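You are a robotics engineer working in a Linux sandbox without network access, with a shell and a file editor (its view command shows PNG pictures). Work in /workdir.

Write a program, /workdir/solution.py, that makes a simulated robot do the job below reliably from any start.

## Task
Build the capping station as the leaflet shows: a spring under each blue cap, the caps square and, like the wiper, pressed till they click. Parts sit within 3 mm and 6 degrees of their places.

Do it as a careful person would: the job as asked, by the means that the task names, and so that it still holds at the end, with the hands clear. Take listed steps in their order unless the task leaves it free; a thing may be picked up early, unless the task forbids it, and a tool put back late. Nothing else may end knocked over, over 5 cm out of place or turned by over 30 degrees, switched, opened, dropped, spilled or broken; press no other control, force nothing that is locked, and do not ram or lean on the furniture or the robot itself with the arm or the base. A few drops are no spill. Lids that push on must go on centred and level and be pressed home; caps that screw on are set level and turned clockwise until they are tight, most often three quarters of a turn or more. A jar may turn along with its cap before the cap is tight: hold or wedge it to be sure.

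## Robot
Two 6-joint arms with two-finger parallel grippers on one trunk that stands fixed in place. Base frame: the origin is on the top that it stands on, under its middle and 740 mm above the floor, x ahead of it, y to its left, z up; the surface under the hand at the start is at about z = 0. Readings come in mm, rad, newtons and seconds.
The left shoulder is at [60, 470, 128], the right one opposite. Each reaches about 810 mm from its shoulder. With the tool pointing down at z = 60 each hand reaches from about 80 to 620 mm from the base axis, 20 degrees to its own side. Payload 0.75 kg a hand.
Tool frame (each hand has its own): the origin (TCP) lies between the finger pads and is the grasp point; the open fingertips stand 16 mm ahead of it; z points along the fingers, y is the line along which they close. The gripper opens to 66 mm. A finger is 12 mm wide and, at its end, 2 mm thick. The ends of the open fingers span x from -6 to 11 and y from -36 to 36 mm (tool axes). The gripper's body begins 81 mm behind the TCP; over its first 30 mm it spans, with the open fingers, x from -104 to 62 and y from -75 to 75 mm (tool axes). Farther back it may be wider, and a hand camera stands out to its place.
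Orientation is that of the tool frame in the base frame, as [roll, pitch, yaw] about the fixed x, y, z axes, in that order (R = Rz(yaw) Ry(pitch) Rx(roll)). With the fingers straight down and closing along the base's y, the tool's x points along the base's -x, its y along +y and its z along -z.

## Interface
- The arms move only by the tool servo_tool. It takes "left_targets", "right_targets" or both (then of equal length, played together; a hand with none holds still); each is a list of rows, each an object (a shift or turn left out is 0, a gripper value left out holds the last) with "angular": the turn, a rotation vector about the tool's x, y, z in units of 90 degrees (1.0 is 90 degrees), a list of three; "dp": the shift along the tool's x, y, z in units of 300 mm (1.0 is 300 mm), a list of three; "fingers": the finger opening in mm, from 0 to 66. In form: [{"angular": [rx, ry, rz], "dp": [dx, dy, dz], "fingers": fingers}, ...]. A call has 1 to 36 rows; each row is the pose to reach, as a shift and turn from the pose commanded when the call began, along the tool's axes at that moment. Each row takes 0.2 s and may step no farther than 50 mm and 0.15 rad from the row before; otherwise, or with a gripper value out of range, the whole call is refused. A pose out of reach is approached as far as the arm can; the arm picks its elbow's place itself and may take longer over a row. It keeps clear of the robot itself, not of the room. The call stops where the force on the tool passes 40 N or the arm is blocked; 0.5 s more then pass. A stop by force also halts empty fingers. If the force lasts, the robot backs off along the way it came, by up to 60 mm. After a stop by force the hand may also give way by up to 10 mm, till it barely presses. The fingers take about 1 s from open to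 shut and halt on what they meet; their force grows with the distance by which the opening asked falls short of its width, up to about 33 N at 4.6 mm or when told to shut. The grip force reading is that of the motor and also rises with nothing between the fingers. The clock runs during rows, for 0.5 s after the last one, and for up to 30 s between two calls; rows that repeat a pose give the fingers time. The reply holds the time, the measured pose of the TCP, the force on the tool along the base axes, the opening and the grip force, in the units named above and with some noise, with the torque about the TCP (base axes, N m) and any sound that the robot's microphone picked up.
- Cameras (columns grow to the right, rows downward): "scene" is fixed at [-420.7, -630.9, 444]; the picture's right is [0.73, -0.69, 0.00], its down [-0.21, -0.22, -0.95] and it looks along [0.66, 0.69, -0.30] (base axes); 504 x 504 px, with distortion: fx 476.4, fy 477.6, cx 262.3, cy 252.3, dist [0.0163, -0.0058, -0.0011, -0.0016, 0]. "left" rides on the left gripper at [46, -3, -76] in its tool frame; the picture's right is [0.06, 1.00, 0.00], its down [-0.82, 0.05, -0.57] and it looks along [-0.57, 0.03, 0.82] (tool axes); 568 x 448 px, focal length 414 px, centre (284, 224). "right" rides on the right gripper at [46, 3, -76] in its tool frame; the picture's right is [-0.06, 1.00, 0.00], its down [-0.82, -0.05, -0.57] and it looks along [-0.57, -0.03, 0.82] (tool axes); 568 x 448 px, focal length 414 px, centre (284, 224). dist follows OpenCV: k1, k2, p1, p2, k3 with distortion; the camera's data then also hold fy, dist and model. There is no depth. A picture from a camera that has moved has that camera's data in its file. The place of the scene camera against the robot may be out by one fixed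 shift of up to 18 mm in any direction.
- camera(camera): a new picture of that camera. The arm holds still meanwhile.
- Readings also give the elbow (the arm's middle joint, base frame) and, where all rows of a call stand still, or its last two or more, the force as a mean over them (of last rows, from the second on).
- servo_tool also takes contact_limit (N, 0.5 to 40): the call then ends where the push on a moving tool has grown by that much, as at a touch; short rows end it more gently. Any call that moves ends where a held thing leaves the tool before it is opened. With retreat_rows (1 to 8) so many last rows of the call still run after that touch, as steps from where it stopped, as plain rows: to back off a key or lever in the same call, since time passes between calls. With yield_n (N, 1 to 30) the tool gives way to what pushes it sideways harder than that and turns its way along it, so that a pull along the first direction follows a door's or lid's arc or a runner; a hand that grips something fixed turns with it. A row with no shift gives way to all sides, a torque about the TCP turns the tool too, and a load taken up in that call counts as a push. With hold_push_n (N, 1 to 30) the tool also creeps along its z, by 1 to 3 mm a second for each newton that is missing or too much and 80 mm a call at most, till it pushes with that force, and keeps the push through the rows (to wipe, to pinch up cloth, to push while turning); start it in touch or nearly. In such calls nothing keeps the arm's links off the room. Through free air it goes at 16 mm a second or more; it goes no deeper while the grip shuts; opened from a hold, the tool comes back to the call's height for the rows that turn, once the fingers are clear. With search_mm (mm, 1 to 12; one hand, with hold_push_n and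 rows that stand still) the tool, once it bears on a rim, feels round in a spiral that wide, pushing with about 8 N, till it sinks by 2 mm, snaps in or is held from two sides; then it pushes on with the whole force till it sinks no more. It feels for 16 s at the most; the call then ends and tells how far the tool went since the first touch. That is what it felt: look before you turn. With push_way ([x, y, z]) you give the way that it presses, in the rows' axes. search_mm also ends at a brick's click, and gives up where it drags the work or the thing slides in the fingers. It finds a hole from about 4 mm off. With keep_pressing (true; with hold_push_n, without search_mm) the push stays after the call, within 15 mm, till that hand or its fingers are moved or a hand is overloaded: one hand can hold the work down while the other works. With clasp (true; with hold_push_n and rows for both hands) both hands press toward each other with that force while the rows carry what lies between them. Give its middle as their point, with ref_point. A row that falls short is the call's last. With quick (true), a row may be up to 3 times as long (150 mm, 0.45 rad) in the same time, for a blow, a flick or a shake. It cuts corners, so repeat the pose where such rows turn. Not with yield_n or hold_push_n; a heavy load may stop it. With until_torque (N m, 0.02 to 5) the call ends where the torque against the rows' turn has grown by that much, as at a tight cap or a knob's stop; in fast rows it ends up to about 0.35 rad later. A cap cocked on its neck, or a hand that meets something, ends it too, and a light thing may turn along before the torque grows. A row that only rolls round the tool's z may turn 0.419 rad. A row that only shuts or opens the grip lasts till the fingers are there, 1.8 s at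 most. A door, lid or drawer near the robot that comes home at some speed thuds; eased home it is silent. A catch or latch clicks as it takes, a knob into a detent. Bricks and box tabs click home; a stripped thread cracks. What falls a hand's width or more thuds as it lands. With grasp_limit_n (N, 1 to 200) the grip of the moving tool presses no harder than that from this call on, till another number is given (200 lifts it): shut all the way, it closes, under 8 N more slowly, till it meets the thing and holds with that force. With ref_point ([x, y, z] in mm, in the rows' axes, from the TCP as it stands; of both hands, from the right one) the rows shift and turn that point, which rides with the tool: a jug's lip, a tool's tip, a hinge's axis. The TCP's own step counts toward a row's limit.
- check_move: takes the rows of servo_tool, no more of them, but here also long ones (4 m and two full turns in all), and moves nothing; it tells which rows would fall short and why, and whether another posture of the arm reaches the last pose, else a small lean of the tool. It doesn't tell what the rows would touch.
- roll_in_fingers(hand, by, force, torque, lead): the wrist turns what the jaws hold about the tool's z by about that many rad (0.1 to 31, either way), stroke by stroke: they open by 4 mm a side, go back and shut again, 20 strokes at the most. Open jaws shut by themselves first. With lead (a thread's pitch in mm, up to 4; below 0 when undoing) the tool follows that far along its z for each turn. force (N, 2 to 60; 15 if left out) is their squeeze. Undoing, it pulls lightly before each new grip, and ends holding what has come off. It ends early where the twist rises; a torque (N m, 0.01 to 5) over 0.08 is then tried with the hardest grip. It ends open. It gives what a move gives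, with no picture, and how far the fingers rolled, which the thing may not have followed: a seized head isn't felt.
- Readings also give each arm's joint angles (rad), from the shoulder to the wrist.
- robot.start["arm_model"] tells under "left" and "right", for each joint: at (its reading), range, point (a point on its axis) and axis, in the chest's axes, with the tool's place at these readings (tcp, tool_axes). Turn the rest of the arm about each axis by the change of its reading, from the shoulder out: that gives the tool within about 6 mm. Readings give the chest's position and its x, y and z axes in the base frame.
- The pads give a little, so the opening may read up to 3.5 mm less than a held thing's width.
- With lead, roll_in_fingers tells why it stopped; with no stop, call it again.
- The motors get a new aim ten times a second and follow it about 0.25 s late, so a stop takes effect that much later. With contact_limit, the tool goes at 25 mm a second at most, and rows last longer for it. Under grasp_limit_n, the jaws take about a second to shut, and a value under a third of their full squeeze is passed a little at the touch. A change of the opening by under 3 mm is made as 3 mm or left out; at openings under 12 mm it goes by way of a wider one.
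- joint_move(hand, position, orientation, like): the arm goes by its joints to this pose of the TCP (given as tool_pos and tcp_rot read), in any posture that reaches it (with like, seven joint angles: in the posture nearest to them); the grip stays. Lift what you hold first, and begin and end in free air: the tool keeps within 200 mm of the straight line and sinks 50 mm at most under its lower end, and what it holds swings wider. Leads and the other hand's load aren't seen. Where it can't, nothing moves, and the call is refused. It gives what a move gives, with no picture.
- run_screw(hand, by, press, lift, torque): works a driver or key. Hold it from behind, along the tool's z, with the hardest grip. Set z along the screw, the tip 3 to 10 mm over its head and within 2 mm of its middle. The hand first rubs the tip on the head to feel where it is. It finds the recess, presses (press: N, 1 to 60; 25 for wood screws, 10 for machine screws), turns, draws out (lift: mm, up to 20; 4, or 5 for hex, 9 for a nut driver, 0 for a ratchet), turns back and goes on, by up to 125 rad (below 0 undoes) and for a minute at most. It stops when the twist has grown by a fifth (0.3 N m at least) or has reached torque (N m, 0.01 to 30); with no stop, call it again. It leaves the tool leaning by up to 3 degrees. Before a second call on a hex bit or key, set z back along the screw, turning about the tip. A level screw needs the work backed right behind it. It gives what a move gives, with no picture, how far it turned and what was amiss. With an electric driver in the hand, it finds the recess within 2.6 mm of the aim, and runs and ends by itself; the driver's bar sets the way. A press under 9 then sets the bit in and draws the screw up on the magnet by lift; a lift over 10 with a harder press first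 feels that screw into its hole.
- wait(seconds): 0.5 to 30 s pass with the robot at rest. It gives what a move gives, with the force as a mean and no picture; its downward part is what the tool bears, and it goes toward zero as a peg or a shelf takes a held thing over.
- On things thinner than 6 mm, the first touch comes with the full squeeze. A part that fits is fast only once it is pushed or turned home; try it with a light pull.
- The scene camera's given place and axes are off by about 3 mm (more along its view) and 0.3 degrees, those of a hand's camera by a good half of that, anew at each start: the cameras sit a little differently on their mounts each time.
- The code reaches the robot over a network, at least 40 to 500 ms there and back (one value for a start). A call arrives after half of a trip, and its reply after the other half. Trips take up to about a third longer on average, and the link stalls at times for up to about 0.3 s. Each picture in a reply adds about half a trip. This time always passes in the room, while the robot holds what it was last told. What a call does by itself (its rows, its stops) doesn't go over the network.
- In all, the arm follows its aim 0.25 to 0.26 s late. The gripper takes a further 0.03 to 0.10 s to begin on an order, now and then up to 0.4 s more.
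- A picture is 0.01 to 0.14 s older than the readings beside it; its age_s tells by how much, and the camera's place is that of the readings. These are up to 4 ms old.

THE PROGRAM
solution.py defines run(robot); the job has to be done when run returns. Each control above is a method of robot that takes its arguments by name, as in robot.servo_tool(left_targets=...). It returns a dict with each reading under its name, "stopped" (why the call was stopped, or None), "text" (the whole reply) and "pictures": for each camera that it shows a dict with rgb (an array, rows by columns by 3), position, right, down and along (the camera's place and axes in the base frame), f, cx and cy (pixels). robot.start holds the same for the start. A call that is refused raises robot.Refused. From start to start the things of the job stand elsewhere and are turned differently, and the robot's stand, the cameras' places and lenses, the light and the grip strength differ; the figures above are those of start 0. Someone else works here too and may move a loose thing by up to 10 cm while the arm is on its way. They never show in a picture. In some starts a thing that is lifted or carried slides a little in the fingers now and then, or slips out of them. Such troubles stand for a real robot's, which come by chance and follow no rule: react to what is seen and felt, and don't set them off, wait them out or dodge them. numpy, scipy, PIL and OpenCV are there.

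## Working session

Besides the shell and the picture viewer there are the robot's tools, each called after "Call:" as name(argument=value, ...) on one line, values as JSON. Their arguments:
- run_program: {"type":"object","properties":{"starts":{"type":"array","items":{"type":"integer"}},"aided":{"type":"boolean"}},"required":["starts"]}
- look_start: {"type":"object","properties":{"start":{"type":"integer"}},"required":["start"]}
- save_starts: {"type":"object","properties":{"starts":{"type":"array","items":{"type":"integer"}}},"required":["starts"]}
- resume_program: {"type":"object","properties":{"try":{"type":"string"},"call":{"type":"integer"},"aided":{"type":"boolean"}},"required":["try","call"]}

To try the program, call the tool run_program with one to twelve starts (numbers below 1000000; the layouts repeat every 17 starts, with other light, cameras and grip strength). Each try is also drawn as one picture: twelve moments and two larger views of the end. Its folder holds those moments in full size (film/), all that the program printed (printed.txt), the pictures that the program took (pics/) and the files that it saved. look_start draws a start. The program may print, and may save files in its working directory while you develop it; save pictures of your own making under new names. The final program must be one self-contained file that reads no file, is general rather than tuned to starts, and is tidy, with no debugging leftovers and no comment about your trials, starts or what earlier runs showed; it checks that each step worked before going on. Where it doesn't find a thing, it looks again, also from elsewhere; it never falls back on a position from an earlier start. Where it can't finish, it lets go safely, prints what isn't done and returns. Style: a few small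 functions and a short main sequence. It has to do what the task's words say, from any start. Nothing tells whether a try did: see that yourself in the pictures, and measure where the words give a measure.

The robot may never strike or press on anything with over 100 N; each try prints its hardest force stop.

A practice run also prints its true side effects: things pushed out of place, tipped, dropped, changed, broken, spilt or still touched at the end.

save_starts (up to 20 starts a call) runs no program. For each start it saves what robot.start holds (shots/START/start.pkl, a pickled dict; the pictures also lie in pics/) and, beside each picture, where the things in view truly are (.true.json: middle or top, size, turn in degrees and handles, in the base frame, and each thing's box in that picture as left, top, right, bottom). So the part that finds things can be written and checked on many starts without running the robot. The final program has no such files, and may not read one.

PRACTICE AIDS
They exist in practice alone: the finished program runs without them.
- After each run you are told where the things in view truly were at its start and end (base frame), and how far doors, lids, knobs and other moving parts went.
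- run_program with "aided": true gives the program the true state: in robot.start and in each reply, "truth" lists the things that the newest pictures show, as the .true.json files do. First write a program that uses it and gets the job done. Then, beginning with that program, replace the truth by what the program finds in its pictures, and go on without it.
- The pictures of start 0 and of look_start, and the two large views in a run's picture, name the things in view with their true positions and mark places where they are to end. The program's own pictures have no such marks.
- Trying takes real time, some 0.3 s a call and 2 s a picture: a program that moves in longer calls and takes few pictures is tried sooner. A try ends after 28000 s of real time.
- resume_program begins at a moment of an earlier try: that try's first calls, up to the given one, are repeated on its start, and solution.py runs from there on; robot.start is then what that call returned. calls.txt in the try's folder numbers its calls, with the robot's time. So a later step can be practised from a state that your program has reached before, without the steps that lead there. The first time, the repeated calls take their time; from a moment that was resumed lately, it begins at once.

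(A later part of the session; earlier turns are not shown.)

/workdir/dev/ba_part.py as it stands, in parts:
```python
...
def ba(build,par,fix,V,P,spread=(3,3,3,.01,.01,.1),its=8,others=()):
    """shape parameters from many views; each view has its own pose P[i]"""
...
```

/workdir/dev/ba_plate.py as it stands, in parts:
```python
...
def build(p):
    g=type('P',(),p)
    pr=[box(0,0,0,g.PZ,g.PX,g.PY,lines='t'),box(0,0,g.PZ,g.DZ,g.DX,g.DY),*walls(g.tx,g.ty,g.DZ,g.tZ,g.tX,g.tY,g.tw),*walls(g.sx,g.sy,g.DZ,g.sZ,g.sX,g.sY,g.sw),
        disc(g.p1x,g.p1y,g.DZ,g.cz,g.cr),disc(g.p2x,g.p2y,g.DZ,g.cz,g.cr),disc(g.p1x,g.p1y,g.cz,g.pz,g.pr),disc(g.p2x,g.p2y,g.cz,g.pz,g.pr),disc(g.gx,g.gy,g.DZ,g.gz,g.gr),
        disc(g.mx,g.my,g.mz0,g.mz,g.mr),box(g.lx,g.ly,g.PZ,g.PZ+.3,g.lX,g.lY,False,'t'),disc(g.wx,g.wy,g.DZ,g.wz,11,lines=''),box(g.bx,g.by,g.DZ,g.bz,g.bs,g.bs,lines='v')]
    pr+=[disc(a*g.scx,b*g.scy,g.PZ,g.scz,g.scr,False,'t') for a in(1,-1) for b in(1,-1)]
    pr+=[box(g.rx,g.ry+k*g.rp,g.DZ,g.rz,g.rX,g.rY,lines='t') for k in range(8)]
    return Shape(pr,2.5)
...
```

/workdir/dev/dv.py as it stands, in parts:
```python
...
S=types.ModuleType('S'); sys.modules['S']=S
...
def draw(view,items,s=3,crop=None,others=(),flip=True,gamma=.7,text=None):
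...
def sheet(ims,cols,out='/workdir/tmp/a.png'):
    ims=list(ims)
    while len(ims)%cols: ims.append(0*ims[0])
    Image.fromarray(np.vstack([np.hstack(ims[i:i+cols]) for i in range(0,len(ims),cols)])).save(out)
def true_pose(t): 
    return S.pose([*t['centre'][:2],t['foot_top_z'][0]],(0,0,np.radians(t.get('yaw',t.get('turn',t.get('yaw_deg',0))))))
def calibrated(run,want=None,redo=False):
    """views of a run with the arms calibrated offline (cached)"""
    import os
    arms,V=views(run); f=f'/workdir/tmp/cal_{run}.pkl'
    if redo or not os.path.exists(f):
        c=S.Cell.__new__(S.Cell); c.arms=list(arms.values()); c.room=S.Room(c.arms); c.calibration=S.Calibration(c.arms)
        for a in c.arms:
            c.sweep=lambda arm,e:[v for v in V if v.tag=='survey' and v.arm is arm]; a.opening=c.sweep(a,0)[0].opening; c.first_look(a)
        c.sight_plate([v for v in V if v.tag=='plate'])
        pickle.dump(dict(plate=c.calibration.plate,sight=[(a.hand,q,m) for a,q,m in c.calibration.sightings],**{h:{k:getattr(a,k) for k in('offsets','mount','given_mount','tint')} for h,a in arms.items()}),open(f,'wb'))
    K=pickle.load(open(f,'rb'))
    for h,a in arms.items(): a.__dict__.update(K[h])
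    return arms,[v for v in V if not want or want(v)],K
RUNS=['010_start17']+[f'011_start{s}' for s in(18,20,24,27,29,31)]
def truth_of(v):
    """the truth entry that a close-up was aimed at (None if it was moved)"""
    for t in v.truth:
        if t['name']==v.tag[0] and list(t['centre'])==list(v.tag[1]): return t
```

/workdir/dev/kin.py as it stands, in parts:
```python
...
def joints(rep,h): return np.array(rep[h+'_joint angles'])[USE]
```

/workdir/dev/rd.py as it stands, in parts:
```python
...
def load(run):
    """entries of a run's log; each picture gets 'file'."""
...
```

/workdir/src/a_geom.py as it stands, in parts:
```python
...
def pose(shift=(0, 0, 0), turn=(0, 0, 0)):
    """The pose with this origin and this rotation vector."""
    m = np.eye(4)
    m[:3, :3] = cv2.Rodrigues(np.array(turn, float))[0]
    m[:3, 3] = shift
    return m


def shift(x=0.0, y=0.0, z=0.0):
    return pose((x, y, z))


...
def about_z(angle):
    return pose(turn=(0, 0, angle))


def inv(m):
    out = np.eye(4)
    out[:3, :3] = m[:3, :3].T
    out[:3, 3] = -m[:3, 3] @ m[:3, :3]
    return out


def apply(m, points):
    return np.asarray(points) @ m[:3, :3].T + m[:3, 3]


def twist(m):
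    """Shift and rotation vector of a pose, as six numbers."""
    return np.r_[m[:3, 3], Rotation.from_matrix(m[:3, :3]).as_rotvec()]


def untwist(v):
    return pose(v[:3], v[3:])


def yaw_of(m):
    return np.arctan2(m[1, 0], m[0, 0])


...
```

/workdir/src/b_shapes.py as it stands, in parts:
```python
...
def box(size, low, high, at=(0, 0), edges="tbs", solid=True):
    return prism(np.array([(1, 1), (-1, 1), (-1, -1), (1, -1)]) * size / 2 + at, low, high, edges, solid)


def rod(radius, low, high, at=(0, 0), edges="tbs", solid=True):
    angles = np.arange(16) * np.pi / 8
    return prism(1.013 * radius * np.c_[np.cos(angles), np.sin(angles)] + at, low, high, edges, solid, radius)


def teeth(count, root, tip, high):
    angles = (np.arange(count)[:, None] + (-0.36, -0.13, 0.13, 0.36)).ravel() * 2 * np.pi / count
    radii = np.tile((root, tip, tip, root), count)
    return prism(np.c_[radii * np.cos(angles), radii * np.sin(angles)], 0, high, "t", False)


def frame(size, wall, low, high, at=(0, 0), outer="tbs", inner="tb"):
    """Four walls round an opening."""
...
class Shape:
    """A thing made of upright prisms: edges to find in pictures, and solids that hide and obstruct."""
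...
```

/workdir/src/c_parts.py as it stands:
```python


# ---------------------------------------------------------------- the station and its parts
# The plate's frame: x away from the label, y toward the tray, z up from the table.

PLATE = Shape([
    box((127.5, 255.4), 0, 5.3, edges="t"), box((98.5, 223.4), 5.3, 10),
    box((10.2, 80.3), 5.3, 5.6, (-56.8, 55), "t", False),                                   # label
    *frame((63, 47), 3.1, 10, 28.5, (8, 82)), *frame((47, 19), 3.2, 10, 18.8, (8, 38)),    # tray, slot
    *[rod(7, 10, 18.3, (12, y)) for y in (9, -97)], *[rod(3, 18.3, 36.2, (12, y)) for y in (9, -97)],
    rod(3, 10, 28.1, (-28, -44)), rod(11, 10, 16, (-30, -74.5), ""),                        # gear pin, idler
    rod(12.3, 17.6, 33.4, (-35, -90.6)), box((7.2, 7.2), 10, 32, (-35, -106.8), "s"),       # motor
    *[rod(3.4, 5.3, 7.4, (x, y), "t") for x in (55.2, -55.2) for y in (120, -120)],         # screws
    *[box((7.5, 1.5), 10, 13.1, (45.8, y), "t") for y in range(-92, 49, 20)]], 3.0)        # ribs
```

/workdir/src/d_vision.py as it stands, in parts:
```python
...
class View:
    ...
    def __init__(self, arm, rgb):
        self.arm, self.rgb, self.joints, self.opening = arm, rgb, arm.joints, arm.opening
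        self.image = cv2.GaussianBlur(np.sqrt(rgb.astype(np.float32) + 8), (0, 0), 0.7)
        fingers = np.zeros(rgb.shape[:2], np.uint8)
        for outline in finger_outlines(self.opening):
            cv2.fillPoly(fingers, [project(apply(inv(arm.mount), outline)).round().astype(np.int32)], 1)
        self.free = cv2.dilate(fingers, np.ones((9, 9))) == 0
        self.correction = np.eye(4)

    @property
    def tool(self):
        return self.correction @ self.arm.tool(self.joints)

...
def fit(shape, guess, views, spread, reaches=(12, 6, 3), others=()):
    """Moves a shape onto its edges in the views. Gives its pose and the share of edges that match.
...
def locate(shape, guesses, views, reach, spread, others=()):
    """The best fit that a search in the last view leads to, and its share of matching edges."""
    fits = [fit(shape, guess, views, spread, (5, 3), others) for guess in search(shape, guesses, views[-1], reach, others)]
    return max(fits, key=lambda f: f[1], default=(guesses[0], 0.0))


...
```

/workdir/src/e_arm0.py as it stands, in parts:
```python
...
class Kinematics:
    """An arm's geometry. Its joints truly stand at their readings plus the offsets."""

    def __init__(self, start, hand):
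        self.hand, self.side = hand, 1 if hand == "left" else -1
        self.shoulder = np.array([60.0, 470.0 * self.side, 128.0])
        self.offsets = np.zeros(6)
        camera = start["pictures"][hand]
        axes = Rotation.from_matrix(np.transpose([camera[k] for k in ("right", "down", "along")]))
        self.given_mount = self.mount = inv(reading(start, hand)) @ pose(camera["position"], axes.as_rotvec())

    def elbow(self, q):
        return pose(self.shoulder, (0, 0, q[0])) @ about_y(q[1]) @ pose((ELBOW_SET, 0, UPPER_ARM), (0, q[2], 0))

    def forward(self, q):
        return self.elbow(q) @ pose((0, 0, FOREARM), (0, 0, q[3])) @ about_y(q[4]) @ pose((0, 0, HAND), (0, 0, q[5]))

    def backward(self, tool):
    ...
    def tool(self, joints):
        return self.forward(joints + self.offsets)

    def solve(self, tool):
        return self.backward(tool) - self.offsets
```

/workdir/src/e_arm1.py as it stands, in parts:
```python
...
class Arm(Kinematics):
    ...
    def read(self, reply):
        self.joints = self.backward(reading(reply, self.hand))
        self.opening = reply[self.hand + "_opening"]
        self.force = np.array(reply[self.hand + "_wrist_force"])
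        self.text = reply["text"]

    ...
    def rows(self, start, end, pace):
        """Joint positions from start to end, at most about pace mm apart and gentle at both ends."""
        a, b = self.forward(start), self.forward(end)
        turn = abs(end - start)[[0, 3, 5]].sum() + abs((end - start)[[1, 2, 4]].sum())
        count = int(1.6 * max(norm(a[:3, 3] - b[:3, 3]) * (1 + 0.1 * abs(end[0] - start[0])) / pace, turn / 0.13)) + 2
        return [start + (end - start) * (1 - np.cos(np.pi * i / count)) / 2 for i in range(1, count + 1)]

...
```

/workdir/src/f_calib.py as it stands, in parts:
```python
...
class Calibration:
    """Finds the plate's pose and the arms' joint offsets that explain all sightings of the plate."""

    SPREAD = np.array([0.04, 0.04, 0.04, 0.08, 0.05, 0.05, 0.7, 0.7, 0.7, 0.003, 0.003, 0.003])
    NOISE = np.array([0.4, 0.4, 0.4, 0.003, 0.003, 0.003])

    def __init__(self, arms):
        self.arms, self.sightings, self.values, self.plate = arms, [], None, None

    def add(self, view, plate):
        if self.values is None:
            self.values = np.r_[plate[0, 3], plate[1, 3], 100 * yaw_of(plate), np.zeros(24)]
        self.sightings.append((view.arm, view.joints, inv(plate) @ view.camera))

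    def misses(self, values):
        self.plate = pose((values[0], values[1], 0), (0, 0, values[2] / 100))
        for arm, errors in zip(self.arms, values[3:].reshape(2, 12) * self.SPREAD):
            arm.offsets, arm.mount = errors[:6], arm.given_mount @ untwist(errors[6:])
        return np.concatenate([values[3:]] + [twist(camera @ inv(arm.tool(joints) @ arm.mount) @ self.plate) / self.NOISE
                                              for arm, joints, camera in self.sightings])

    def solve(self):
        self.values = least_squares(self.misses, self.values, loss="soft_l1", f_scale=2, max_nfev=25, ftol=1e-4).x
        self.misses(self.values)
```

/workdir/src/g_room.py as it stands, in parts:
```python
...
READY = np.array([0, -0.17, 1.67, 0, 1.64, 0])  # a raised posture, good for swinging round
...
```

View /workdir/tmp/a.png

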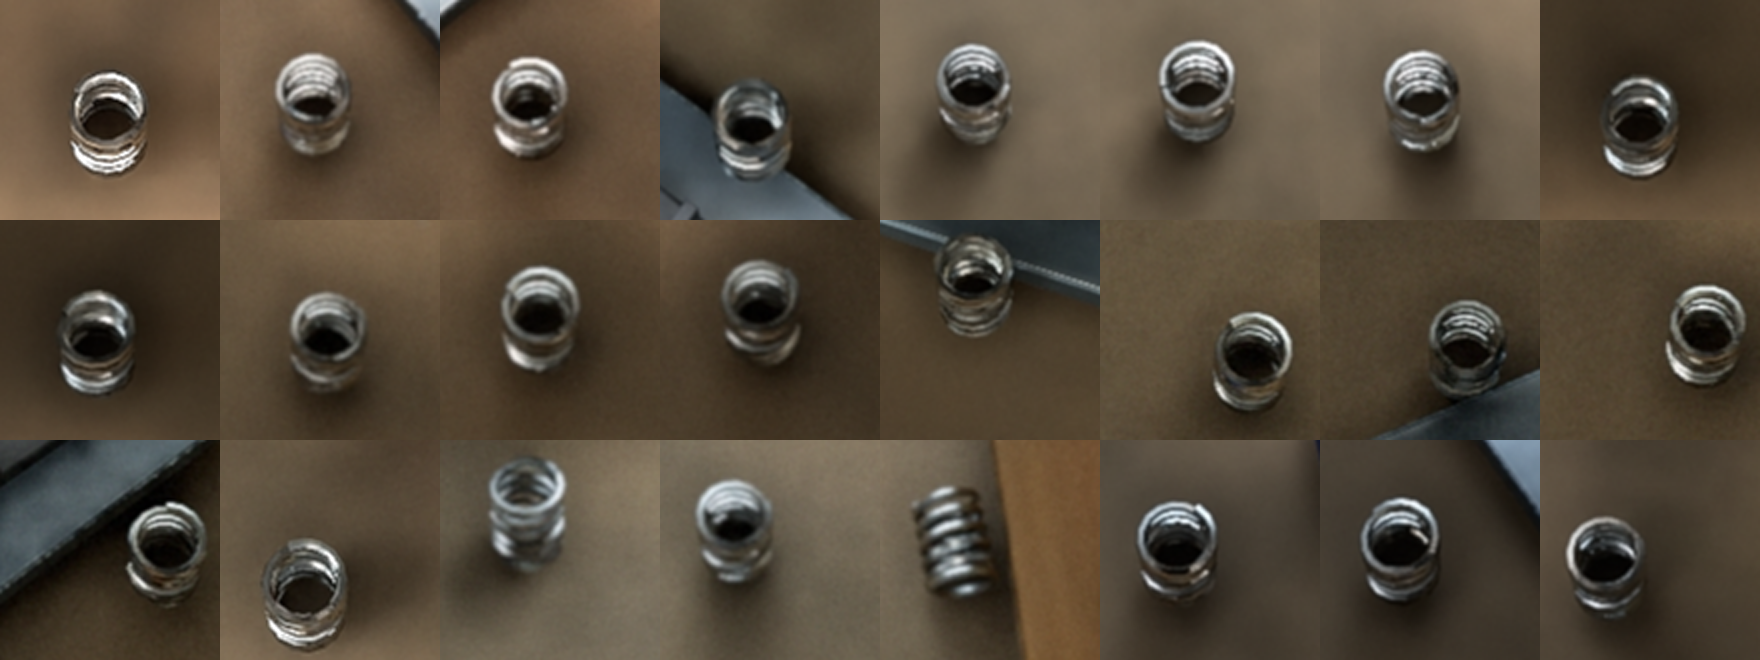

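```bash
cd /workdir && python - <<'E'
import re
s=open('src/c_parts.py').read()
s+='''
GEAR = Shape([teeth(20, 16, 18, 7.2), rod(17.5, 0, 7.2, edges=""), rod(7.5, 7.2, 22), rod(3.1, 0, 22, edges="tb", solid=False)])
PAD = Shape([box((55.3, 39.3), 0.3, 33.8)])
FUNNEL = Shape([*frame((63, 47), 3, 0, 19, inner="b"), box((63, 47), 18, 19, edges=""), box((42.3, 26.3), 19, 29.6),
                box((36.3, 20.3), 19, 28, edges="t", solid=False)])
WIPER = Shape([box((40, 12), 0, 20.7), *[box((34.5, 2.7), 20.7, 31.5, (0, y), "bs") for y in (3, -3)],
               *[box((34.5, 0.6), 20.7, 31.5, (0, y), "t", False) for y in (3, -3)]])
PEGS = (36, 12, -12, -36)
SLED = Shape([box((40, 124), 0, 11.5), *[rod(3.35, 0, 11.5, (0, y), "t", False) for y in (53, -53)],
              *[rod(3.45, 11.5, 32.7, (0, y), "bs") for y in PEGS], *[rod(2.2, 32.7, 33.7, (0, y), "t") for y in PEGS]])
SPRING = Shape([rod(6, 0.4, 14.6), rod(4.7, 0.4, 14.6, edges="tb", solid=False)], 1.2)
CAP = Shape([box((28, 18), 0, 12.3), *frame((25.1, 15), 2.3, 12.3, 16.8, inner="b")], 1.5)
STRIP = Shape([box((36, 180), 0, 10), *[rod(3, 10, 15.5, (0, y), "ts") for y in (67.5, 22.5, -22.5, -67.5)]], 4.0)
'''
open('src/c_parts.py','w').write(s)
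E
cat >> dev/dv.py <<'E'
SH={'lift gear':S.GEAR,'waste ink pad':S.PAD,'spittoon funnel':S.FUNNEL,'nozzle wiper':S.WIPER,'cap sled':S.SLED,'cap spring':S.SPRING,'nozzle cap':S.CAP,'peg strip':S.STRIP}
E
cat > tmp/t10.py <<'E'
import sys,time; sys.path.insert(0,'/workdir/dev')
from dv import *
D={}; M={}
for r in RUNS:
    arms,V,K=calibrated(r,lambda v:isinstance(v.tag,tuple) and truth_of(v) and truth_of(v)['tilt']<3); rows=[]
    for v in V:
        T=true_pose(truth_of(v))@about_z(np.pi/2); sh=SH[v.tag[0]]
        p,m=locate(sh,[T@shift(z=z) for z in(-4,0,4)],[v],45,(4,4,4,.01,.01,.03)); p,m=fit(sh,p,[v],(4,4,4,.01,.01,.03),(3,))
        M.setdefault(v.tag[0],[]).append((m,*(p-T)[:3,3]))
        rows.append((v.arm.hand,v.joints,v.tag[0],T,inv(v.camera)@p,m))
    D[r]=rows
for k,m in M.items(): print(k,len(m),np.min(m,0)[0].round(2),np.mean(m,0),np.std(m,0))
pickle.dump(D,open('/workdir/tmp/closeups.pkl','wb'))
E
python tmp/t10.py
cat > tmp/t11.py <<'E'
import sys,time; sys.path.insert(0,'/workdir/dev')
from dv import *
D=pickle.load(open('/workdir/tmp/closeups.pkl','rb'))
def model(a,q,x,mode):
    o=x[:6]*.05; qq=q+o
    if 'g' in mode:
        P=a.forward(q); E=a.elbow(q); w=P[:3,3]-200*P[:3,2]; r=lambda p:np.hypot(*(p-a.shoulder)[:2])
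        qq=qq+np.array([0,x[12]*(r(w)-400)/400,x[13]*(r(w)-r(E[:3,3])-250)/400,0,x[14]*(r(P[:3,3])-r(w))/200,0])*.02
    if 's' in mode: qq=qq+x[15:21]*.01*np.sin(q-READY)+x[21:27]*.01*(np.cos(q-READY)-1)
    T=a.forward(qq)
    if 'b' in mode: T=pose(a.shoulder)@untwist(x[27:33]*[2,2,2,.005,.005,0])@pose(-a.shoulder)@T
    return T@a.given_mount@untwist(x[6:12]*[.7,.7,.7,.003,.003,.003])
for mode in('','g','s','b','gb'):
  tot=[];X=[]
  for r in RUNS:
    arms,V,K=calibrated(r,lambda v:0) if mode=='' else D[r+'c']; D[r+'c']=arms,V,K
    def res(x,raw=False):
        pl=K['plate']@pose((x[0],x[1],0),(0,0,x[2]/100)); xs=dict(left=x[3:36],right=x[36:]); A=[];B=[]
        for h,q,m in K['sight']: A.append(twist(m@inv(model(arms[h],q,xs[h],mode))@pl))
        for h,q,n,T,c,m in D[r]:
            if m>.7 and n not in('cap spring','peg strip'): B.append((model(arms[h],q,xs[h],mode)@c-T)[:3,3])
        if raw: return np.array(A),np.array(B)
        return np.r_[x[3:],(np.array(A)/[.4,.4,.4,.003,.003,.003]).ravel(),(np.array(B)/[.6,.6,1]).ravel()]
    x=least_squares(res,np.zeros(69),loss='soft_l1',f_scale=2,max_nfev=8).x; A,B=res(x,1); tot.append(np.r_[A.std(0)*[1,1,1,57,57,57],np.sqrt((B**2).mean(0))]); X+=[x[3:36],x[36:]]
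    if mode=='': print(r,x[:3],tot[-1])
  print(mode,np.mean(tot,0)); print(' mean',np.mean(X,0)); print(' sd',np.std(X,0))
E
python tmp/t11.py
```

```text
cap sled 14 0.83 [ 0.93 -3.25  0.17  0.41] [0.04 3.41 3.42 0.48]
spittoon funnel 14 0.63 [ 0.82 -2.13  0.24 -1.45] [0.08 3.73 2.7  2.62]
lift gear 18 0.93 [ 0.96 -2.61 -0.66  0.26] [0.02 4.08 3.02 0.93]
cap spring 54 0.67 [ 0.81 -0.7   1.59 -8.09] [0.06 4.67 3.45 2.53]
nozzle wiper 14 0.67 [ 0.77 -2.03  0.34 -1.25] [0.05 4.   3.24 0.51]
waste ink pad 14 0.85 [ 0.94 -2.36  0.39 -0.47] [0.03 3.45 2.49 0.78]
nozzle cap 56 0.75 [ 0.87 -0.62  0.36 -3.45] [0.05 4.14 3.01 1.36]
peg strip 14 0.73 [ 0.87 -0.5   0.57 -2.22] [0.07 3.86 3.82 1.09]
010_start17 [ 0.01  0.03 -0.07] [1.52 1.24 2.95 1.2  1.41 1.14 2.34 1.57 4.18]
011_start18 [ 0.05 -0.04 -0.25] [3.33 1.53 0.49 0.17 0.35 0.92 4.26 0.92 1.74]
011_start20 [1.58 0.36 0.01] [0.41 0.29 0.51 0.23 0.17 0.09 2.02 1.83 2.66]
011_start24 [-0.12 -0.13  0.11] [0.51 0.56 0.59 0.3  0.31 0.09 6.5  5.73 1.56]
011_start27 [ 0.25  0.06 -0.16] [0.66 0.5  0.73 0.13 0.27 0.52 6.22 0.84 2.85]
011_start29 [-0.01  0.06  0.04] [1.43 0.51 0.55 0.16 0.21 0.16 1.66 3.67 1.88]
011_start31 [ 0.08 -0.21 -0.11] [0.62 0.47 0.56 0.23 0.18 0.1  2.54 2.36 1.74]
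 [1.21 0.73 0.91 0.35 0.41 0.43 3.65 2.42 2.37]
 mean [ 0.15  0.05 -0.03 -0.24  0.11 -0.08  0.    0.11 -0.    0.04  0.02  0.01  0.    0.   -0.    0.   -0.    0.    0.   -0.    0.    0.   -0.    0.    0.   -0.    0.   -0.   -0.    0.    0.   -0.    0.  ]
 sd [0.31 0.13 0.13 0.98 0.48 0.82 0.03 0.23 0.06 0.15 0.11 0.09 0.   0.   0.   0.   0.   0.   0.   0.   0.   0.   0.   0.   0.   0.   0.   0.   0.   0.   0.   0.   0.  ]
g [1.2  0.78 0.97 0.4  0.5  0.48 3.67 2.18 2.42]
 mean [ 0.12  0.04 -0.02 -0.2   0.1  -0.04  0.    0.09 -0.01  0.03  0.02  0.01 -0.02  0.05 -0.03  0.   -0.   -0.   -0.    0.   -0.   -0.    0.   -0.    0.    0.   -0.   -0.    0.    0.    0.   -0.    0.  ]
 sd [0.28 0.12 0.12 0.93 0.47 0.83 0.04 0.2  0.07 0.11 0.11 0.08 0.12 0.17 0.05 0.   0.   0.   0.   0.   0.   0.   0.   0.   0.   0.   0.   0.   0.   0.   0.   0.   0.  ]
s [1.13 0.7  0.92 0.36 0.42 0.43 3.55 2.13 2.32]
 mean [ 0.13  0.06 -0.04 -0.25  0.11 -0.09  0.03  0.17 -0.09  0.05  0.02 -0.    0.    0.    0.    0.05 -0.06 -0.05  0.04  0.04  0.01  0.01  0.   -0.04 -0.01 -0.03  0.01  0.   -0.   -0.   -0.   -0.    0.  ]
 sd [0.28 0.11 0.1  0.98 0.47 0.82 0.08 0.4  0.25 0.14 0.11 0.09 0.   0.   0.   0.2  0.19 0.18 0.12 0.07 0.01 0.23 0.22 0.3  0.07 0.11 0.06 0.   0.   0.   0.   0.   0.  ]
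b [1.06 0.75 1.11 0.37 0.42 0.43 3.46 2.09 2.44]
 mean [ 0.12  0.04 -0.03 -0.25  0.12 -0.06 -0.    0.08 -0.02  0.03  0.02  0.01  0.    0.    0.   -0.   -0.   -0.    0.   -0.    0.    0.    0.    0.   -0.    0.   -0.    0.14  0.2   0.04 -0.12  0.02  0.  ]
 sd [0.27 0.13 0.13 0.97 0.49 0.84 0.04 0.19 0.07 0.19 0.1  0.08 0.   0.   0.   0.   0.   0.   0.   0.   0.   0.   0.   0.   0.   0.   0.   0.98 0.56 0.15 0.42 0.28 0.  ]
gb [1.14 0.73 1.09 0.37 0.42 0.44 3.34 2.02 2.33]
 mean [ 0.12  0.04 -0.03 -0.25  0.11 -0.08  0.01  0.06 -0.02  0.03  0.03  0.01  0.02  0.16 -0.03 -0.   -0.   -0.   -0.   -0.   -0.    0.    0.   -0.   -0.    0.   -0.    0.14  0.2   0.08 -0.1   0.01  0.  ]
 sd [0.27 0.13 0.14 0.97 0.5  0.84 0.06 0.2  0.19 0.11 0.09 0.08 0.1  0.32 0.08 0.   0.   0.   0.   0.   0.   0.   0.   0.   0.   0.   0.   0.97 0.55 0.27 0.31 0.26 0.  ]
```

```bash
cd /workdir && cat > tmp/t11.py <<'E'
import sys,time; sys.path.insert(0,'/workdir/dev')
from dv import *
D=pickle.load(open('/workdir/tmp/closeups.pkl','rb'))
def model(a,q,x,mode):
    o=x[:6]*.05; qq=q+o
    if 'g' in mode:
        P=a.forward(q); E=a.elbow(q); w=P[:3,3]-200*P[:3,2]; r=lambda p:np.hypot(*(p-a.shoulder)[:2])
        qq=qq+np.array([0,x[12]*(r(w)-400)/400,x[13]*(r(w)-r(E[:3,3])-250)/400,0,x[14]*(r(P[:3,3])-r(w))/200,0])*.02
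    if 's' in mode: qq=qq+x[15:21]*.01*np.sin(q-READY)+x[21:27]*.01*(np.cos(q-READY)-1)
    T=a.forward(qq)
    if 'b' in mode: T=pose(a.shoulder)@untwist(x[27:33]*[2,2,2,.005,.005,0])@pose(-a.shoulder)@T
    return T@a.given_mount@untwist(x[6:12]*[.7,.7,.7,.003,.003,.003])
def gn(res,x,act,its=4):
    for it in range(its):
        r=res(x); J=np.array([(res(x+1e-4*np.eye(len(x))[i])-r)/1e-4 for i in act]).T; w=1/np.sqrt(1+(r/3)**2) if it else np.ones(len(r))
        x=x.copy(); x[act]-=np.linalg.solve((J.T*w)@J,J.T@(w*r))
    return x
OUT={}
for mode in sys.argv[1].split(','):
  tot=[];X=[];Z={}
  act=list(range(12))+[12,13,14]*('g' in mode)+list(range(15,27))*('s' in mode)+list(range(27,32))*('b' in mode); act=[0,1,2]+[3+i for i in act]+[36+i for i in act]
  for r in RUNS:
    arms,V,K=D.get(r+'c') or calibrated(r,lambda v:0); D[r+'c']=arms,V,K
    def res(x,raw=False):
        pl=K['plate']@pose((x[0],x[1],0),(0,0,x[2]/100)); xs=dict(left=x[3:36],right=x[36:]); A=[];B=[]
        for h,q,m in K['sight']: A.append(twist(m@inv(model(arms[h],q,xs[h],mode))@pl))
        for h,q,n,T,c,m in D[r]:
            if m>.7 and n not in('peg strip',):
                mid=[0,0,SH[n].corners[:,2].max()*.6]; a=apply(c,mid); b=apply(inv(model(arms[h],q,xs[h],mode))@T,mid)
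                B.append([*((a/a[2]-b/b[2])*b[2])[:2],(a[2]-b[2])*(n in('cap sled','lift gear'))])
                if raw: Z.setdefault(n,[]).append(a[2]/b[2]*100-100)
        if raw: return np.array(A),np.array(B)
        return np.r_[x[3:],(np.array(A)/[.4,.4,.4,.003,.003,.003]).ravel(),(np.array(B)/[.5,.5,.7]).ravel()]
    x=np.zeros(69); x[3:9]=arms['left'].offsets/.05; x[36:42]=arms['right'].offsets/.05
    x=gn(res,x,act); A,B=res(x,1); tot.append(np.r_[A.std(0)*[1,1,1,57,57,57],np.sqrt((B**2).mean(0))]); X+=[x[3:36],x[36:]]
    if mode=='': print(r,x[:3],tot[-1])
    for h,q,n,T,c,m in D[r]: OUT[r,h,tuple(q.round(5))]=model(arms[h],q,dict(left=x[3:36],right=x[36:])[h],mode)
  print(mode,np.mean(tot,0)); a=np.array(act[3:len(act)//2+2])-3; print(' mean',np.mean(X,0)[a]); print(' sd  ',np.std(X,0)[a])
print({k:(np.mean(z).round(1),np.std(z).round(1)) for k,z in Z.items()}); pickle.dump(OUT,open('/workdir/tmp/truecams.pkl','wb'))
E
python tmp/t11.py ,g,s,b,gb
```

```text
010_start17 [1.61 1.59 0.  ] [0.43 0.83 0.94 0.35 0.24 0.13 1.4  1.5  0.5 ]
011_start18 [ 3.5  -0.72 -0.11] [0.29 0.52 0.51 0.18 0.19 0.13 1.57 1.27 0.69]
011_start20 [ 1.94  0.33 -0.06] [0.47 0.34 0.45 0.25 0.16 0.11 1.48 1.56 0.56]
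011_start24 [-5.45 -3.99 -0.46] [0.73 0.91 0.69 0.24 0.38 0.15 1.7  1.93 0.18]
011_start27 [ 7.1  -0.86  0.43] [0.66 0.72 0.9  0.17 0.23 0.15 1.87 1.6  0.69]
011_start29 [-0.28  3.44  0.28] [0.66 0.5  0.86 0.17 0.16 0.09 1.32 1.17 0.35]
011_start31 [ 2.11 -2.13 -0.37] [0.37 0.46 0.58 0.24 0.17 0.12 1.06 1.07 0.64]
 [0.52 0.61 0.7  0.23 0.22 0.12 1.49 1.44 0.52]
 mean [ 0.17  0.1  -0.09 -0.3   0.13 -0.13 -0.04  0.6   0.57  0.66  0.02  0.02]
 sd   [0.34 0.24 0.28 1.12 0.57 0.97 0.52 0.84 0.49 1.04 0.34 0.34]
g [0.53 0.6  0.47 0.21 0.21 0.12 1.41 1.37 0.43]
 mean [ 0.17  0.13 -0.11 -0.3   0.14 -0.12 -0.    0.59  0.36  0.45  0.01  0.   -0.22  0.03 -0.01]
 sd   [0.34 0.34 0.35 1.12 0.61 0.97 0.45 0.68 0.62 0.41 0.34 0.32 0.51 0.61 0.14]
s [0.42 0.46 0.44 0.2  0.21 0.15 1.09 1.07 0.37]
 mean [ 0.17  0.18 -0.1  -0.29  0.12 -0.13  0.1   0.63  0.01  0.28 -0.01 -0.04 -0.46 -0.7  -0.12  0.08  0.01  0.05 -0.05 -0.42  0.13  0.    0.13 -0.05]
 sd   [0.46 0.4  0.37 1.12 0.63 0.97 0.54 0.61 0.58 0.34 0.35 0.37 0.82 0.61 0.32 0.55 0.17 0.07 0.68 0.53 0.58 0.12 0.61 0.14]
b [0.32 0.33 0.48 0.17 0.18 0.09 0.35 0.37 0.2 ]
 mean [ 0.09 -0.   -0.   -0.28  0.14 -0.12  0.01  0.58  0.14  0.34  0.07  0.04  0.62  0.32 -0.57 -0.29 -0.02]
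 sd   [0.34 0.14 0.08 1.09 0.53 0.94 0.21 0.47 0.43 0.43 0.27 0.24 2.52 1.12 0.42 0.4  1.03]
gb [0.31 0.31 0.44 0.16 0.19 0.09 0.34 0.36 0.2 ]
 mean [ 0.09  0.03 -0.01 -0.28  0.13 -0.12  0.    0.58  0.06  0.27  0.07  0.04 -0.08  0.13 -0.    0.58  0.26 -0.43 -0.17 -0.06]
 sd   [0.34 0.19 0.09 1.09 0.53 0.94 0.21 0.39 0.36 0.38 0.27 0.24 0.14 0.33 0.13 2.53 1.06 0.36 0.42 1.07]
{'cap sled': (np.float64(0.0), np.float64(0.3)), 'spittoon funnel': (np.float64(1.5), np.float64(2.4)), 'lift gear': (np.float64(-0.1), np.float64(0.3)), 'cap spring': (np.float64(6.2), np.float64(1.7)), 'nozzle wiper': (np.float64(1.3), np.float64(0.4)), 'waste ink pad': (np.float64(0.2), np.float64(0.3)), 'nozzle cap': (np.float64(2.5), np.float64(0.7))}
```

```bash
cd /workdir && cat >> tmp/t11.py <<'E'
print(np.c_[np.array(X)[:,27:32]*[2,2,2,5,5],np.array(X)[:,:6]*50,np.array(X)[:,6:12]])
E
python tmp/t11.py b | tail -14
```

```text
[[   4.11   -1.66   -1.48   -3.07   -4.8   -16.26   11.02   -5.85   51.82   28.43   27.31   -0.1     0.3     0.48    0.32   -0.02    0.05]
 [   1.55    4.59   -1.85   -3.82  -13.4    40.87   14.42   -3.82 -126.88   11.33  -40.3     0.18    1.13   -0.39    0.59    0.47    0.22]
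 [   7.08    1.29    0.29    0.54    3.41    5.9    -3.49    2.36  -18.48   34.85  -33.35   -0.07    0.35    0.22    0.29    0.19    0.1 ]
 [   0.1     1.84   -1.     -0.2    -2.85   13.94    0.65    4.7   -43.71   -6.3  -118.29    0.38    0.74   -0.25   -0.1    -0.14   -0.33]
 [   4.93    0.7    -0.98   -0.82   -2.05    7.64   -2.88    6.07  -21.4    22.05   36.67   -0.05    0.18    0.     -0.35   -0.07    0.01]
 [  -2.44    3.73   -1.09   -3.49    5.74   28.16   -2.67   -1.66  -86.45  -12.57   40.54    0.03    0.98   -0.06    0.59    0.28    0.25]
 [  -1.69   -2.95   -2.01   -1.27    6.25  -20.15   -0.69   -7.69   65.61    0.91    9.88   -0.1     0.7     0.29    0.75   -0.16   -0.06]
 [ -11.14   -3.25   -0.77    1.25   -0.43  -15.96   -5.07    1.88   59.55  -57.81  -11.78    0.32    0.7     0.15    0.38   -0.18   -0.23]
 [   6.63    0.13   -0.18   -0.47   -0.65   -6.43    3.45    0.1    16.08   33.66   12.05    0.05    0.12    0.64    0.15   -0.46   -0.32]
 [   6.07    3.27   -1.23   -0.71   -4.73   22.57    8.73   -2.41  -75.31   30.93  -44.64    0.29    0.74   -0.07    0.58    0.04   -0.11]
 [  -4.49    0.38   -0.46    1.15    5.77    0.89   -7.04    0.22   -5.53  -23.41  -18.01    0.07    0.62    0.5     1.03    0.     -0.04]
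 [   3.72    1.46   -3.31   -5.93    2.33   11.27   -8.98   -0.17  -33.14   22.41   61.44   -0.36    1.59   -0.8     0.68    0.56    0.58]
 [   5.44    0.22   -0.68   -2.35    1.67   -0.91   -1.27    1.      4.91   29.82   43.58   -0.22    0.44    0.27    0.45    0.18    0.24]
 [  -2.43   -0.75   -1.33   -0.8     2.44   -5.37   -9.26    4.13   17.58  -15.46  -52.26   -0.25   -0.42    0.92   -0.61    0.34    0.24]]
```

```bash
cd /workdir && python - <<'E'
s=open('src/e_arm0.py').read()
s=s.replace('''"""An arm's geometry. Its joints truly stand at their readings plus the offsets."""''','''"""An arm's geometry, with the errors of its base, its joint readings and its camera's mount."""''')
s=s.replace("self.offsets = np.zeros(6)","self.base, self.offsets = np.eye(4), np.zeros(6)")
s=s.replace("return self.forward(joints + self.offsets)","return self.base @ self.forward(joints + self.offsets)")
s=s.replace("return self.backward(tool) - self.offsets","return self.backward(inv(self.base) @ tool) - self.offsets")
open('src/e_arm0.py','w').write(s)
s=open('src/f_calib.py').read()
s=s.replace('''"""Finds the plate's pose and the arms' joint offsets that explain all sightings of the plate."""''','''"""Finds the plate's pose and the arms' errors that explain all sightings of the plate."""''')
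s=s.replace("SPREAD = np.array([0.04, 0.04, 0.04, 0.08, 0.05, 0.05, 0.7, 0.7, 0.7, 0.003, 0.003, 0.003])",
"""SPREAD = np.array([(0.02, 0.01, 0.008, 0.06, 0.03, 0.05),     # joint offsets
                       (0.5, 0.7, 0.7, 0.003, 0.003, 0.003),      # camera mount
                       (5.0, 3.0, 1.5, 0.003, 0.005, 0.002)])     # base""")
s=s.replace("np.zeros(24)]","np.zeros(2 * self.SPREAD.size)]")
s=s.replace('''        for arm, errors in zip(self.arms, values[3:].reshape(2, 12) * self.SPREAD):
            arm.offsets, arm.mount = errors[:6], arm.given_mount @ untwist(errors[6:])
''','''        for arm, (offsets, mount, base) in zip(self.arms, values[3:].reshape(2, 3, 6) * self.SPREAD):
            arm.offsets, arm.mount = offsets, arm.given_mount @ untwist(mount)
            arm.base = pose(arm.shoulder) @ untwist(base) @ pose(-arm.shoulder)
''')
open('src/f_calib.py','w').write(s)
s=open('src/d_vision.py').read()
s=s.replace("        self.correction = np.eye(4)\n","").replace("return self.correction @ self.arm.tool(self.joints)","return self.arm.tool(self.joints)")
open('src/d_vision.py','w').write(s)
s=open('dev/dv.py').read()
s=s.replace("('offsets','mount','given_mount','tint')","('base','offsets','mount','given_mount','tint')")
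open('dev/dv.py','w').write(s)
E
mkdir -p tmp/oldcal; cp tmp/cal_0*.pkl tmp/oldcal/
cat > tmp/t12.py <<'E'
import sys,time; sys.path.insert(0,'/workdir/dev')
from dv import *
D=pickle.load(open('/workdir/tmp/closeups.pkl','rb')); TC=pickle.load(open('/workdir/tmp/truecams.pkl','rb'))
for r in RUNS:
    t=time.time(); arms,V,K=calibrated(r,lambda v:0,redo=True); t=time.time()-t
    A=np.array([apply(arms[h].tool(q)@arms[h].mount,[0,50,150]) for h,q,*_ in D[r]]); B=np.array([apply(TC[r,h,tuple(q.round(5))],[0,50,150]) for h,q,*_ in D[r]])
    a=np.array([twist(m@inv(arms[h].tool(q)@arms[h].mount)@K['plate']) for h,q,m in K['sight']]).std(0)*[1,1,1,57,57,57]
    f=least_squares(lambda x:(apply(pose((x[0],x[1],0),(0,0,x[2])),A)-B).ravel(),[0,0,0]); e=f.fun.reshape(-1,3)
    print(r,round(t),a,f.x*[1,1,57],'rms',np.sqrt((e**2).mean(0)),'max',abs(e).max(0))
E
python tmp/t12.py
```

```text
010_start17 9 [0.32 0.5  0.59 0.22 0.16 0.11] [ 2.91  1.25 -0.08] rms [0.13 0.19 0.19] max [0.27 0.34 0.39]
011_start18 10 [0.17 0.26 0.34 0.14 0.17 0.08] [ 3.79  1.77 -0.22] rms [0.17 0.22 0.13] max [0.29 0.44 0.26]
011_start20 8 [0.18 0.22 0.3  0.22 0.15 0.08] [ 1.65  2.61 -0.15] rms [0.16 0.32 0.09] max [0.41 0.6  0.24]
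011_start24 10 [0.36 0.31 0.45 0.15 0.3  0.09] [-5.94 -2.61 -0.7 ] rms [0.17 0.3  0.33] max [0.43 0.82 0.78]
011_start27 8 [0.31 0.29 0.54 0.12 0.22 0.1 ] [7.07 1.7  0.08] rms [0.47 0.3  0.52] max [0.9  0.58 0.96]
011_start29 10 [0.37 0.41 0.58 0.13 0.13 0.08] [0.01 0.42 0.52] rms [0.17 0.27 0.29] max [0.53 0.51 1.06]
011_start31 12 [0.34 0.26 0.5  0.19 0.17 0.08] [ 1.89  0.14 -0.45] rms [0.24 0.2  0.24] max [0.53 0.47 0.47]
```

```bash
cd /workdir && cat > tmp/t13.py <<'E'
import sys,time; sys.path.insert(0,'/workdir/dev')
from ba_part import *
TC=pickle.load(open('/workdir/tmp/truecams.pkl','rb')); ALL=[]
class FV(View):
    camera=property(lambda s:s.cam)
for r in RUNS:
    for v in calibrated(r,lambda v:isinstance(v.tag,tuple) and truth_of(v) and truth_of(v)['tilt']<3)[1]:
        v.__class__=FV; v.cam=TC[r,v.arm.hand,tuple(v.joints.round(5))]; ALL.append(v)
def go(name,build,par,fix,n=30):
    V=[v for v in ALL if v.tag[0]==name][:n]; sh=build(type('P',(),par)); T=[true_pose(truth_of(v))@about_z(np.pi/2) for v in V]
    P=list(T); sh=ba(build,par,fix,V,P,(.5,.5,.01,.001,.001,.01))
    F=[fit(sh,t,[v],(2,2,2,.01,.01,.03),(6,3)) for v,t in zip(V,T)]
    E=np.array([np.r_[twist(about_z(-yaw_of(v.cam))@pose((p-t)[:3,3]))[:3],57*twist(inv(t)@p)[3:]] for v,t,(p,m) in zip(V,T,F)]); print('   mean',E.mean(0),'sd',E.std(0))
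    return [draw(v,[(sh,p[0])],3 if name!='spittoon funnel' else 1.6,400) for v,p in zip(V,F)][1:9:2]
if __name__=='__main__':
  ims=go('nozzle cap',lambda p:Shape([box((p.a,p.b),p.z0,p.h),*frame((p.c,p.d),p.w,p.h,p.H,inner='b')],1.5),dict(a=27.5,b=17.6,z0=.3,h=12,c=24.6,d=14.6,w=2.3,H=16.6),[])
  ims+=go('nozzle wiper',lambda p:Shape([box((p.a,p.b),p.z0,p.h),*[box((p.c,p.d),p.h,p.H,(0,y),'bs') for y in(p.y,-p.y)],*[box((p.c,p.t),p.h,p.H,(0,y),'t',False) for y in(p.y,-p.y)]]),dict(a=39.6,b=11.8,z0=.2,h=20.5,c=34.2,d=2.7,y=3,t=.6,H=31.3),[])
  ims+=go('spittoon funnel',lambda p:Shape([box((p.a,p.b),0,p.h),*frame((p.c,p.d),p.w,p.h,p.H,inner='t')]),dict(a=63,b=47,h=19.5,c=42.3,d=26.3,w=3,H=29.6),[])
  ims+=go('cap spring',lambda p:Shape([rod(p.r,p.z0,p.h),rod(p.ri,p.z0,p.h,edges='t',solid=False)],1.2),dict(r=5.8,ri=4.5,z0=.5,h=14.5),[])
  sheet(ims,4)
  go('waste ink pad',lambda p:Shape([box((p.a,p.b),p.z0,p.h)]),dict(a=55.3,b=39.3,z0=.3,h=33.8),[])
  go('lift gear',lambda p:Shape([teeth(20,p.r0,p.r1,p.t), rod(17.5, 0, p.t, edges=""), rod(p.r,p.t,p.h), rod(p.b, 0,p.h, edges="t", solid=False)]),dict(r0=16,r1=18,t=7.2,r=7.5,h=22,b=3.1),[])
  go('cap sled',lambda p:Shape([box((p.a,p.b),p.z0,p.t),*[rod(p.r1,0,p.t,(0,y),'t',False) for y in(53,-53)]]+[rod(p.r,p.t,p.H-1,(0,y),'sb') for y in PEGS]+[rod(p.rt,p.H-1,p.H,(0,y),'t') for y in PEGS]),dict(a=40,b=124,z0=0,t=11.5,r1=3.4,r=3.45,rt=2.2,H=33.7),[])
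E
python tmp/t13.py | sed 's/\] *\[.*//; s/} \[.*/}/' | grep -v '^ [01]\.'
```

```text
{'a': 27.6, 'b': 17.57, 'z0': -0.65, 'h': 11.49, 'c': 24.47, 'd': 14.52, 'w': 2.17, 'H': 16.2}
   mean [ 0.03 -0.1  -0.03  0.02  0.04 -0.12] sd [0.33 0.41 0.56 0.18 0.2  0.39]
{'a': 39.69, 'b': 11.83, 'z0': -1.16, 'h': 20.13, 'c': 33.79, 'd': 2.59, 'y': 2.99, 't': -0.0, 'H': 31.81}
   mean [ 0.08 -0.38  0.11  0.08 -0.03  0.13] sd [0.3  0.39 0.37 0.44 0.13 0.3 ]
{'a': 63.25, 'b': 47.33, 'h': 17.73, 'c': 44.0, 'd': 28.05, 'w': 3.17, 'H': 28.6}
   mean [ 0.07 -0.18  0.04 -0.   -0.09 -0.1 ] sd [0.42 0.4  0.19 0.26 0.17 0.27]
{'r': 5.55, 'ri': 4.45, 'z0': 0.93, 'h': 14.36}
   mean [ 0.03 -0.04 -0.08 -0.03  0.04 -0.01] sd [0.37 0.43 1.04 0.16 0.13 0.03]
{'a': 55.88, 'b': 39.87, 'z0': -0.64, 'h': 31.91}
   mean [ 0.03 -0.33  0.06  0.05 -0.06 -0.07] sd [0.26 0.34 0.27 0.16 0.16 0.32]
{'r0': 16.06, 'r1': 18.1, 't': 6.45, 'r': 7.54, 'h': 21.53, 'b': 3.16}
   mean [-0.11 -0.09  0.05  0.01 -0.02  1.89] sd [0.38 0.33 0.5  0.06 0.07 0.21]
{'a': 40.07, 'b': 124.06, 'z0': 0.09, 't': 11.08, 'r1': 3.36, 'r': 3.44, 'rt': 2.17, 'H': 33.36}
   mean [ 0.01  0.07  0.11 -0.08 -0.03 -0.18] sd [0.35 0.2  0.43 0.1  0.14 0.25]
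```

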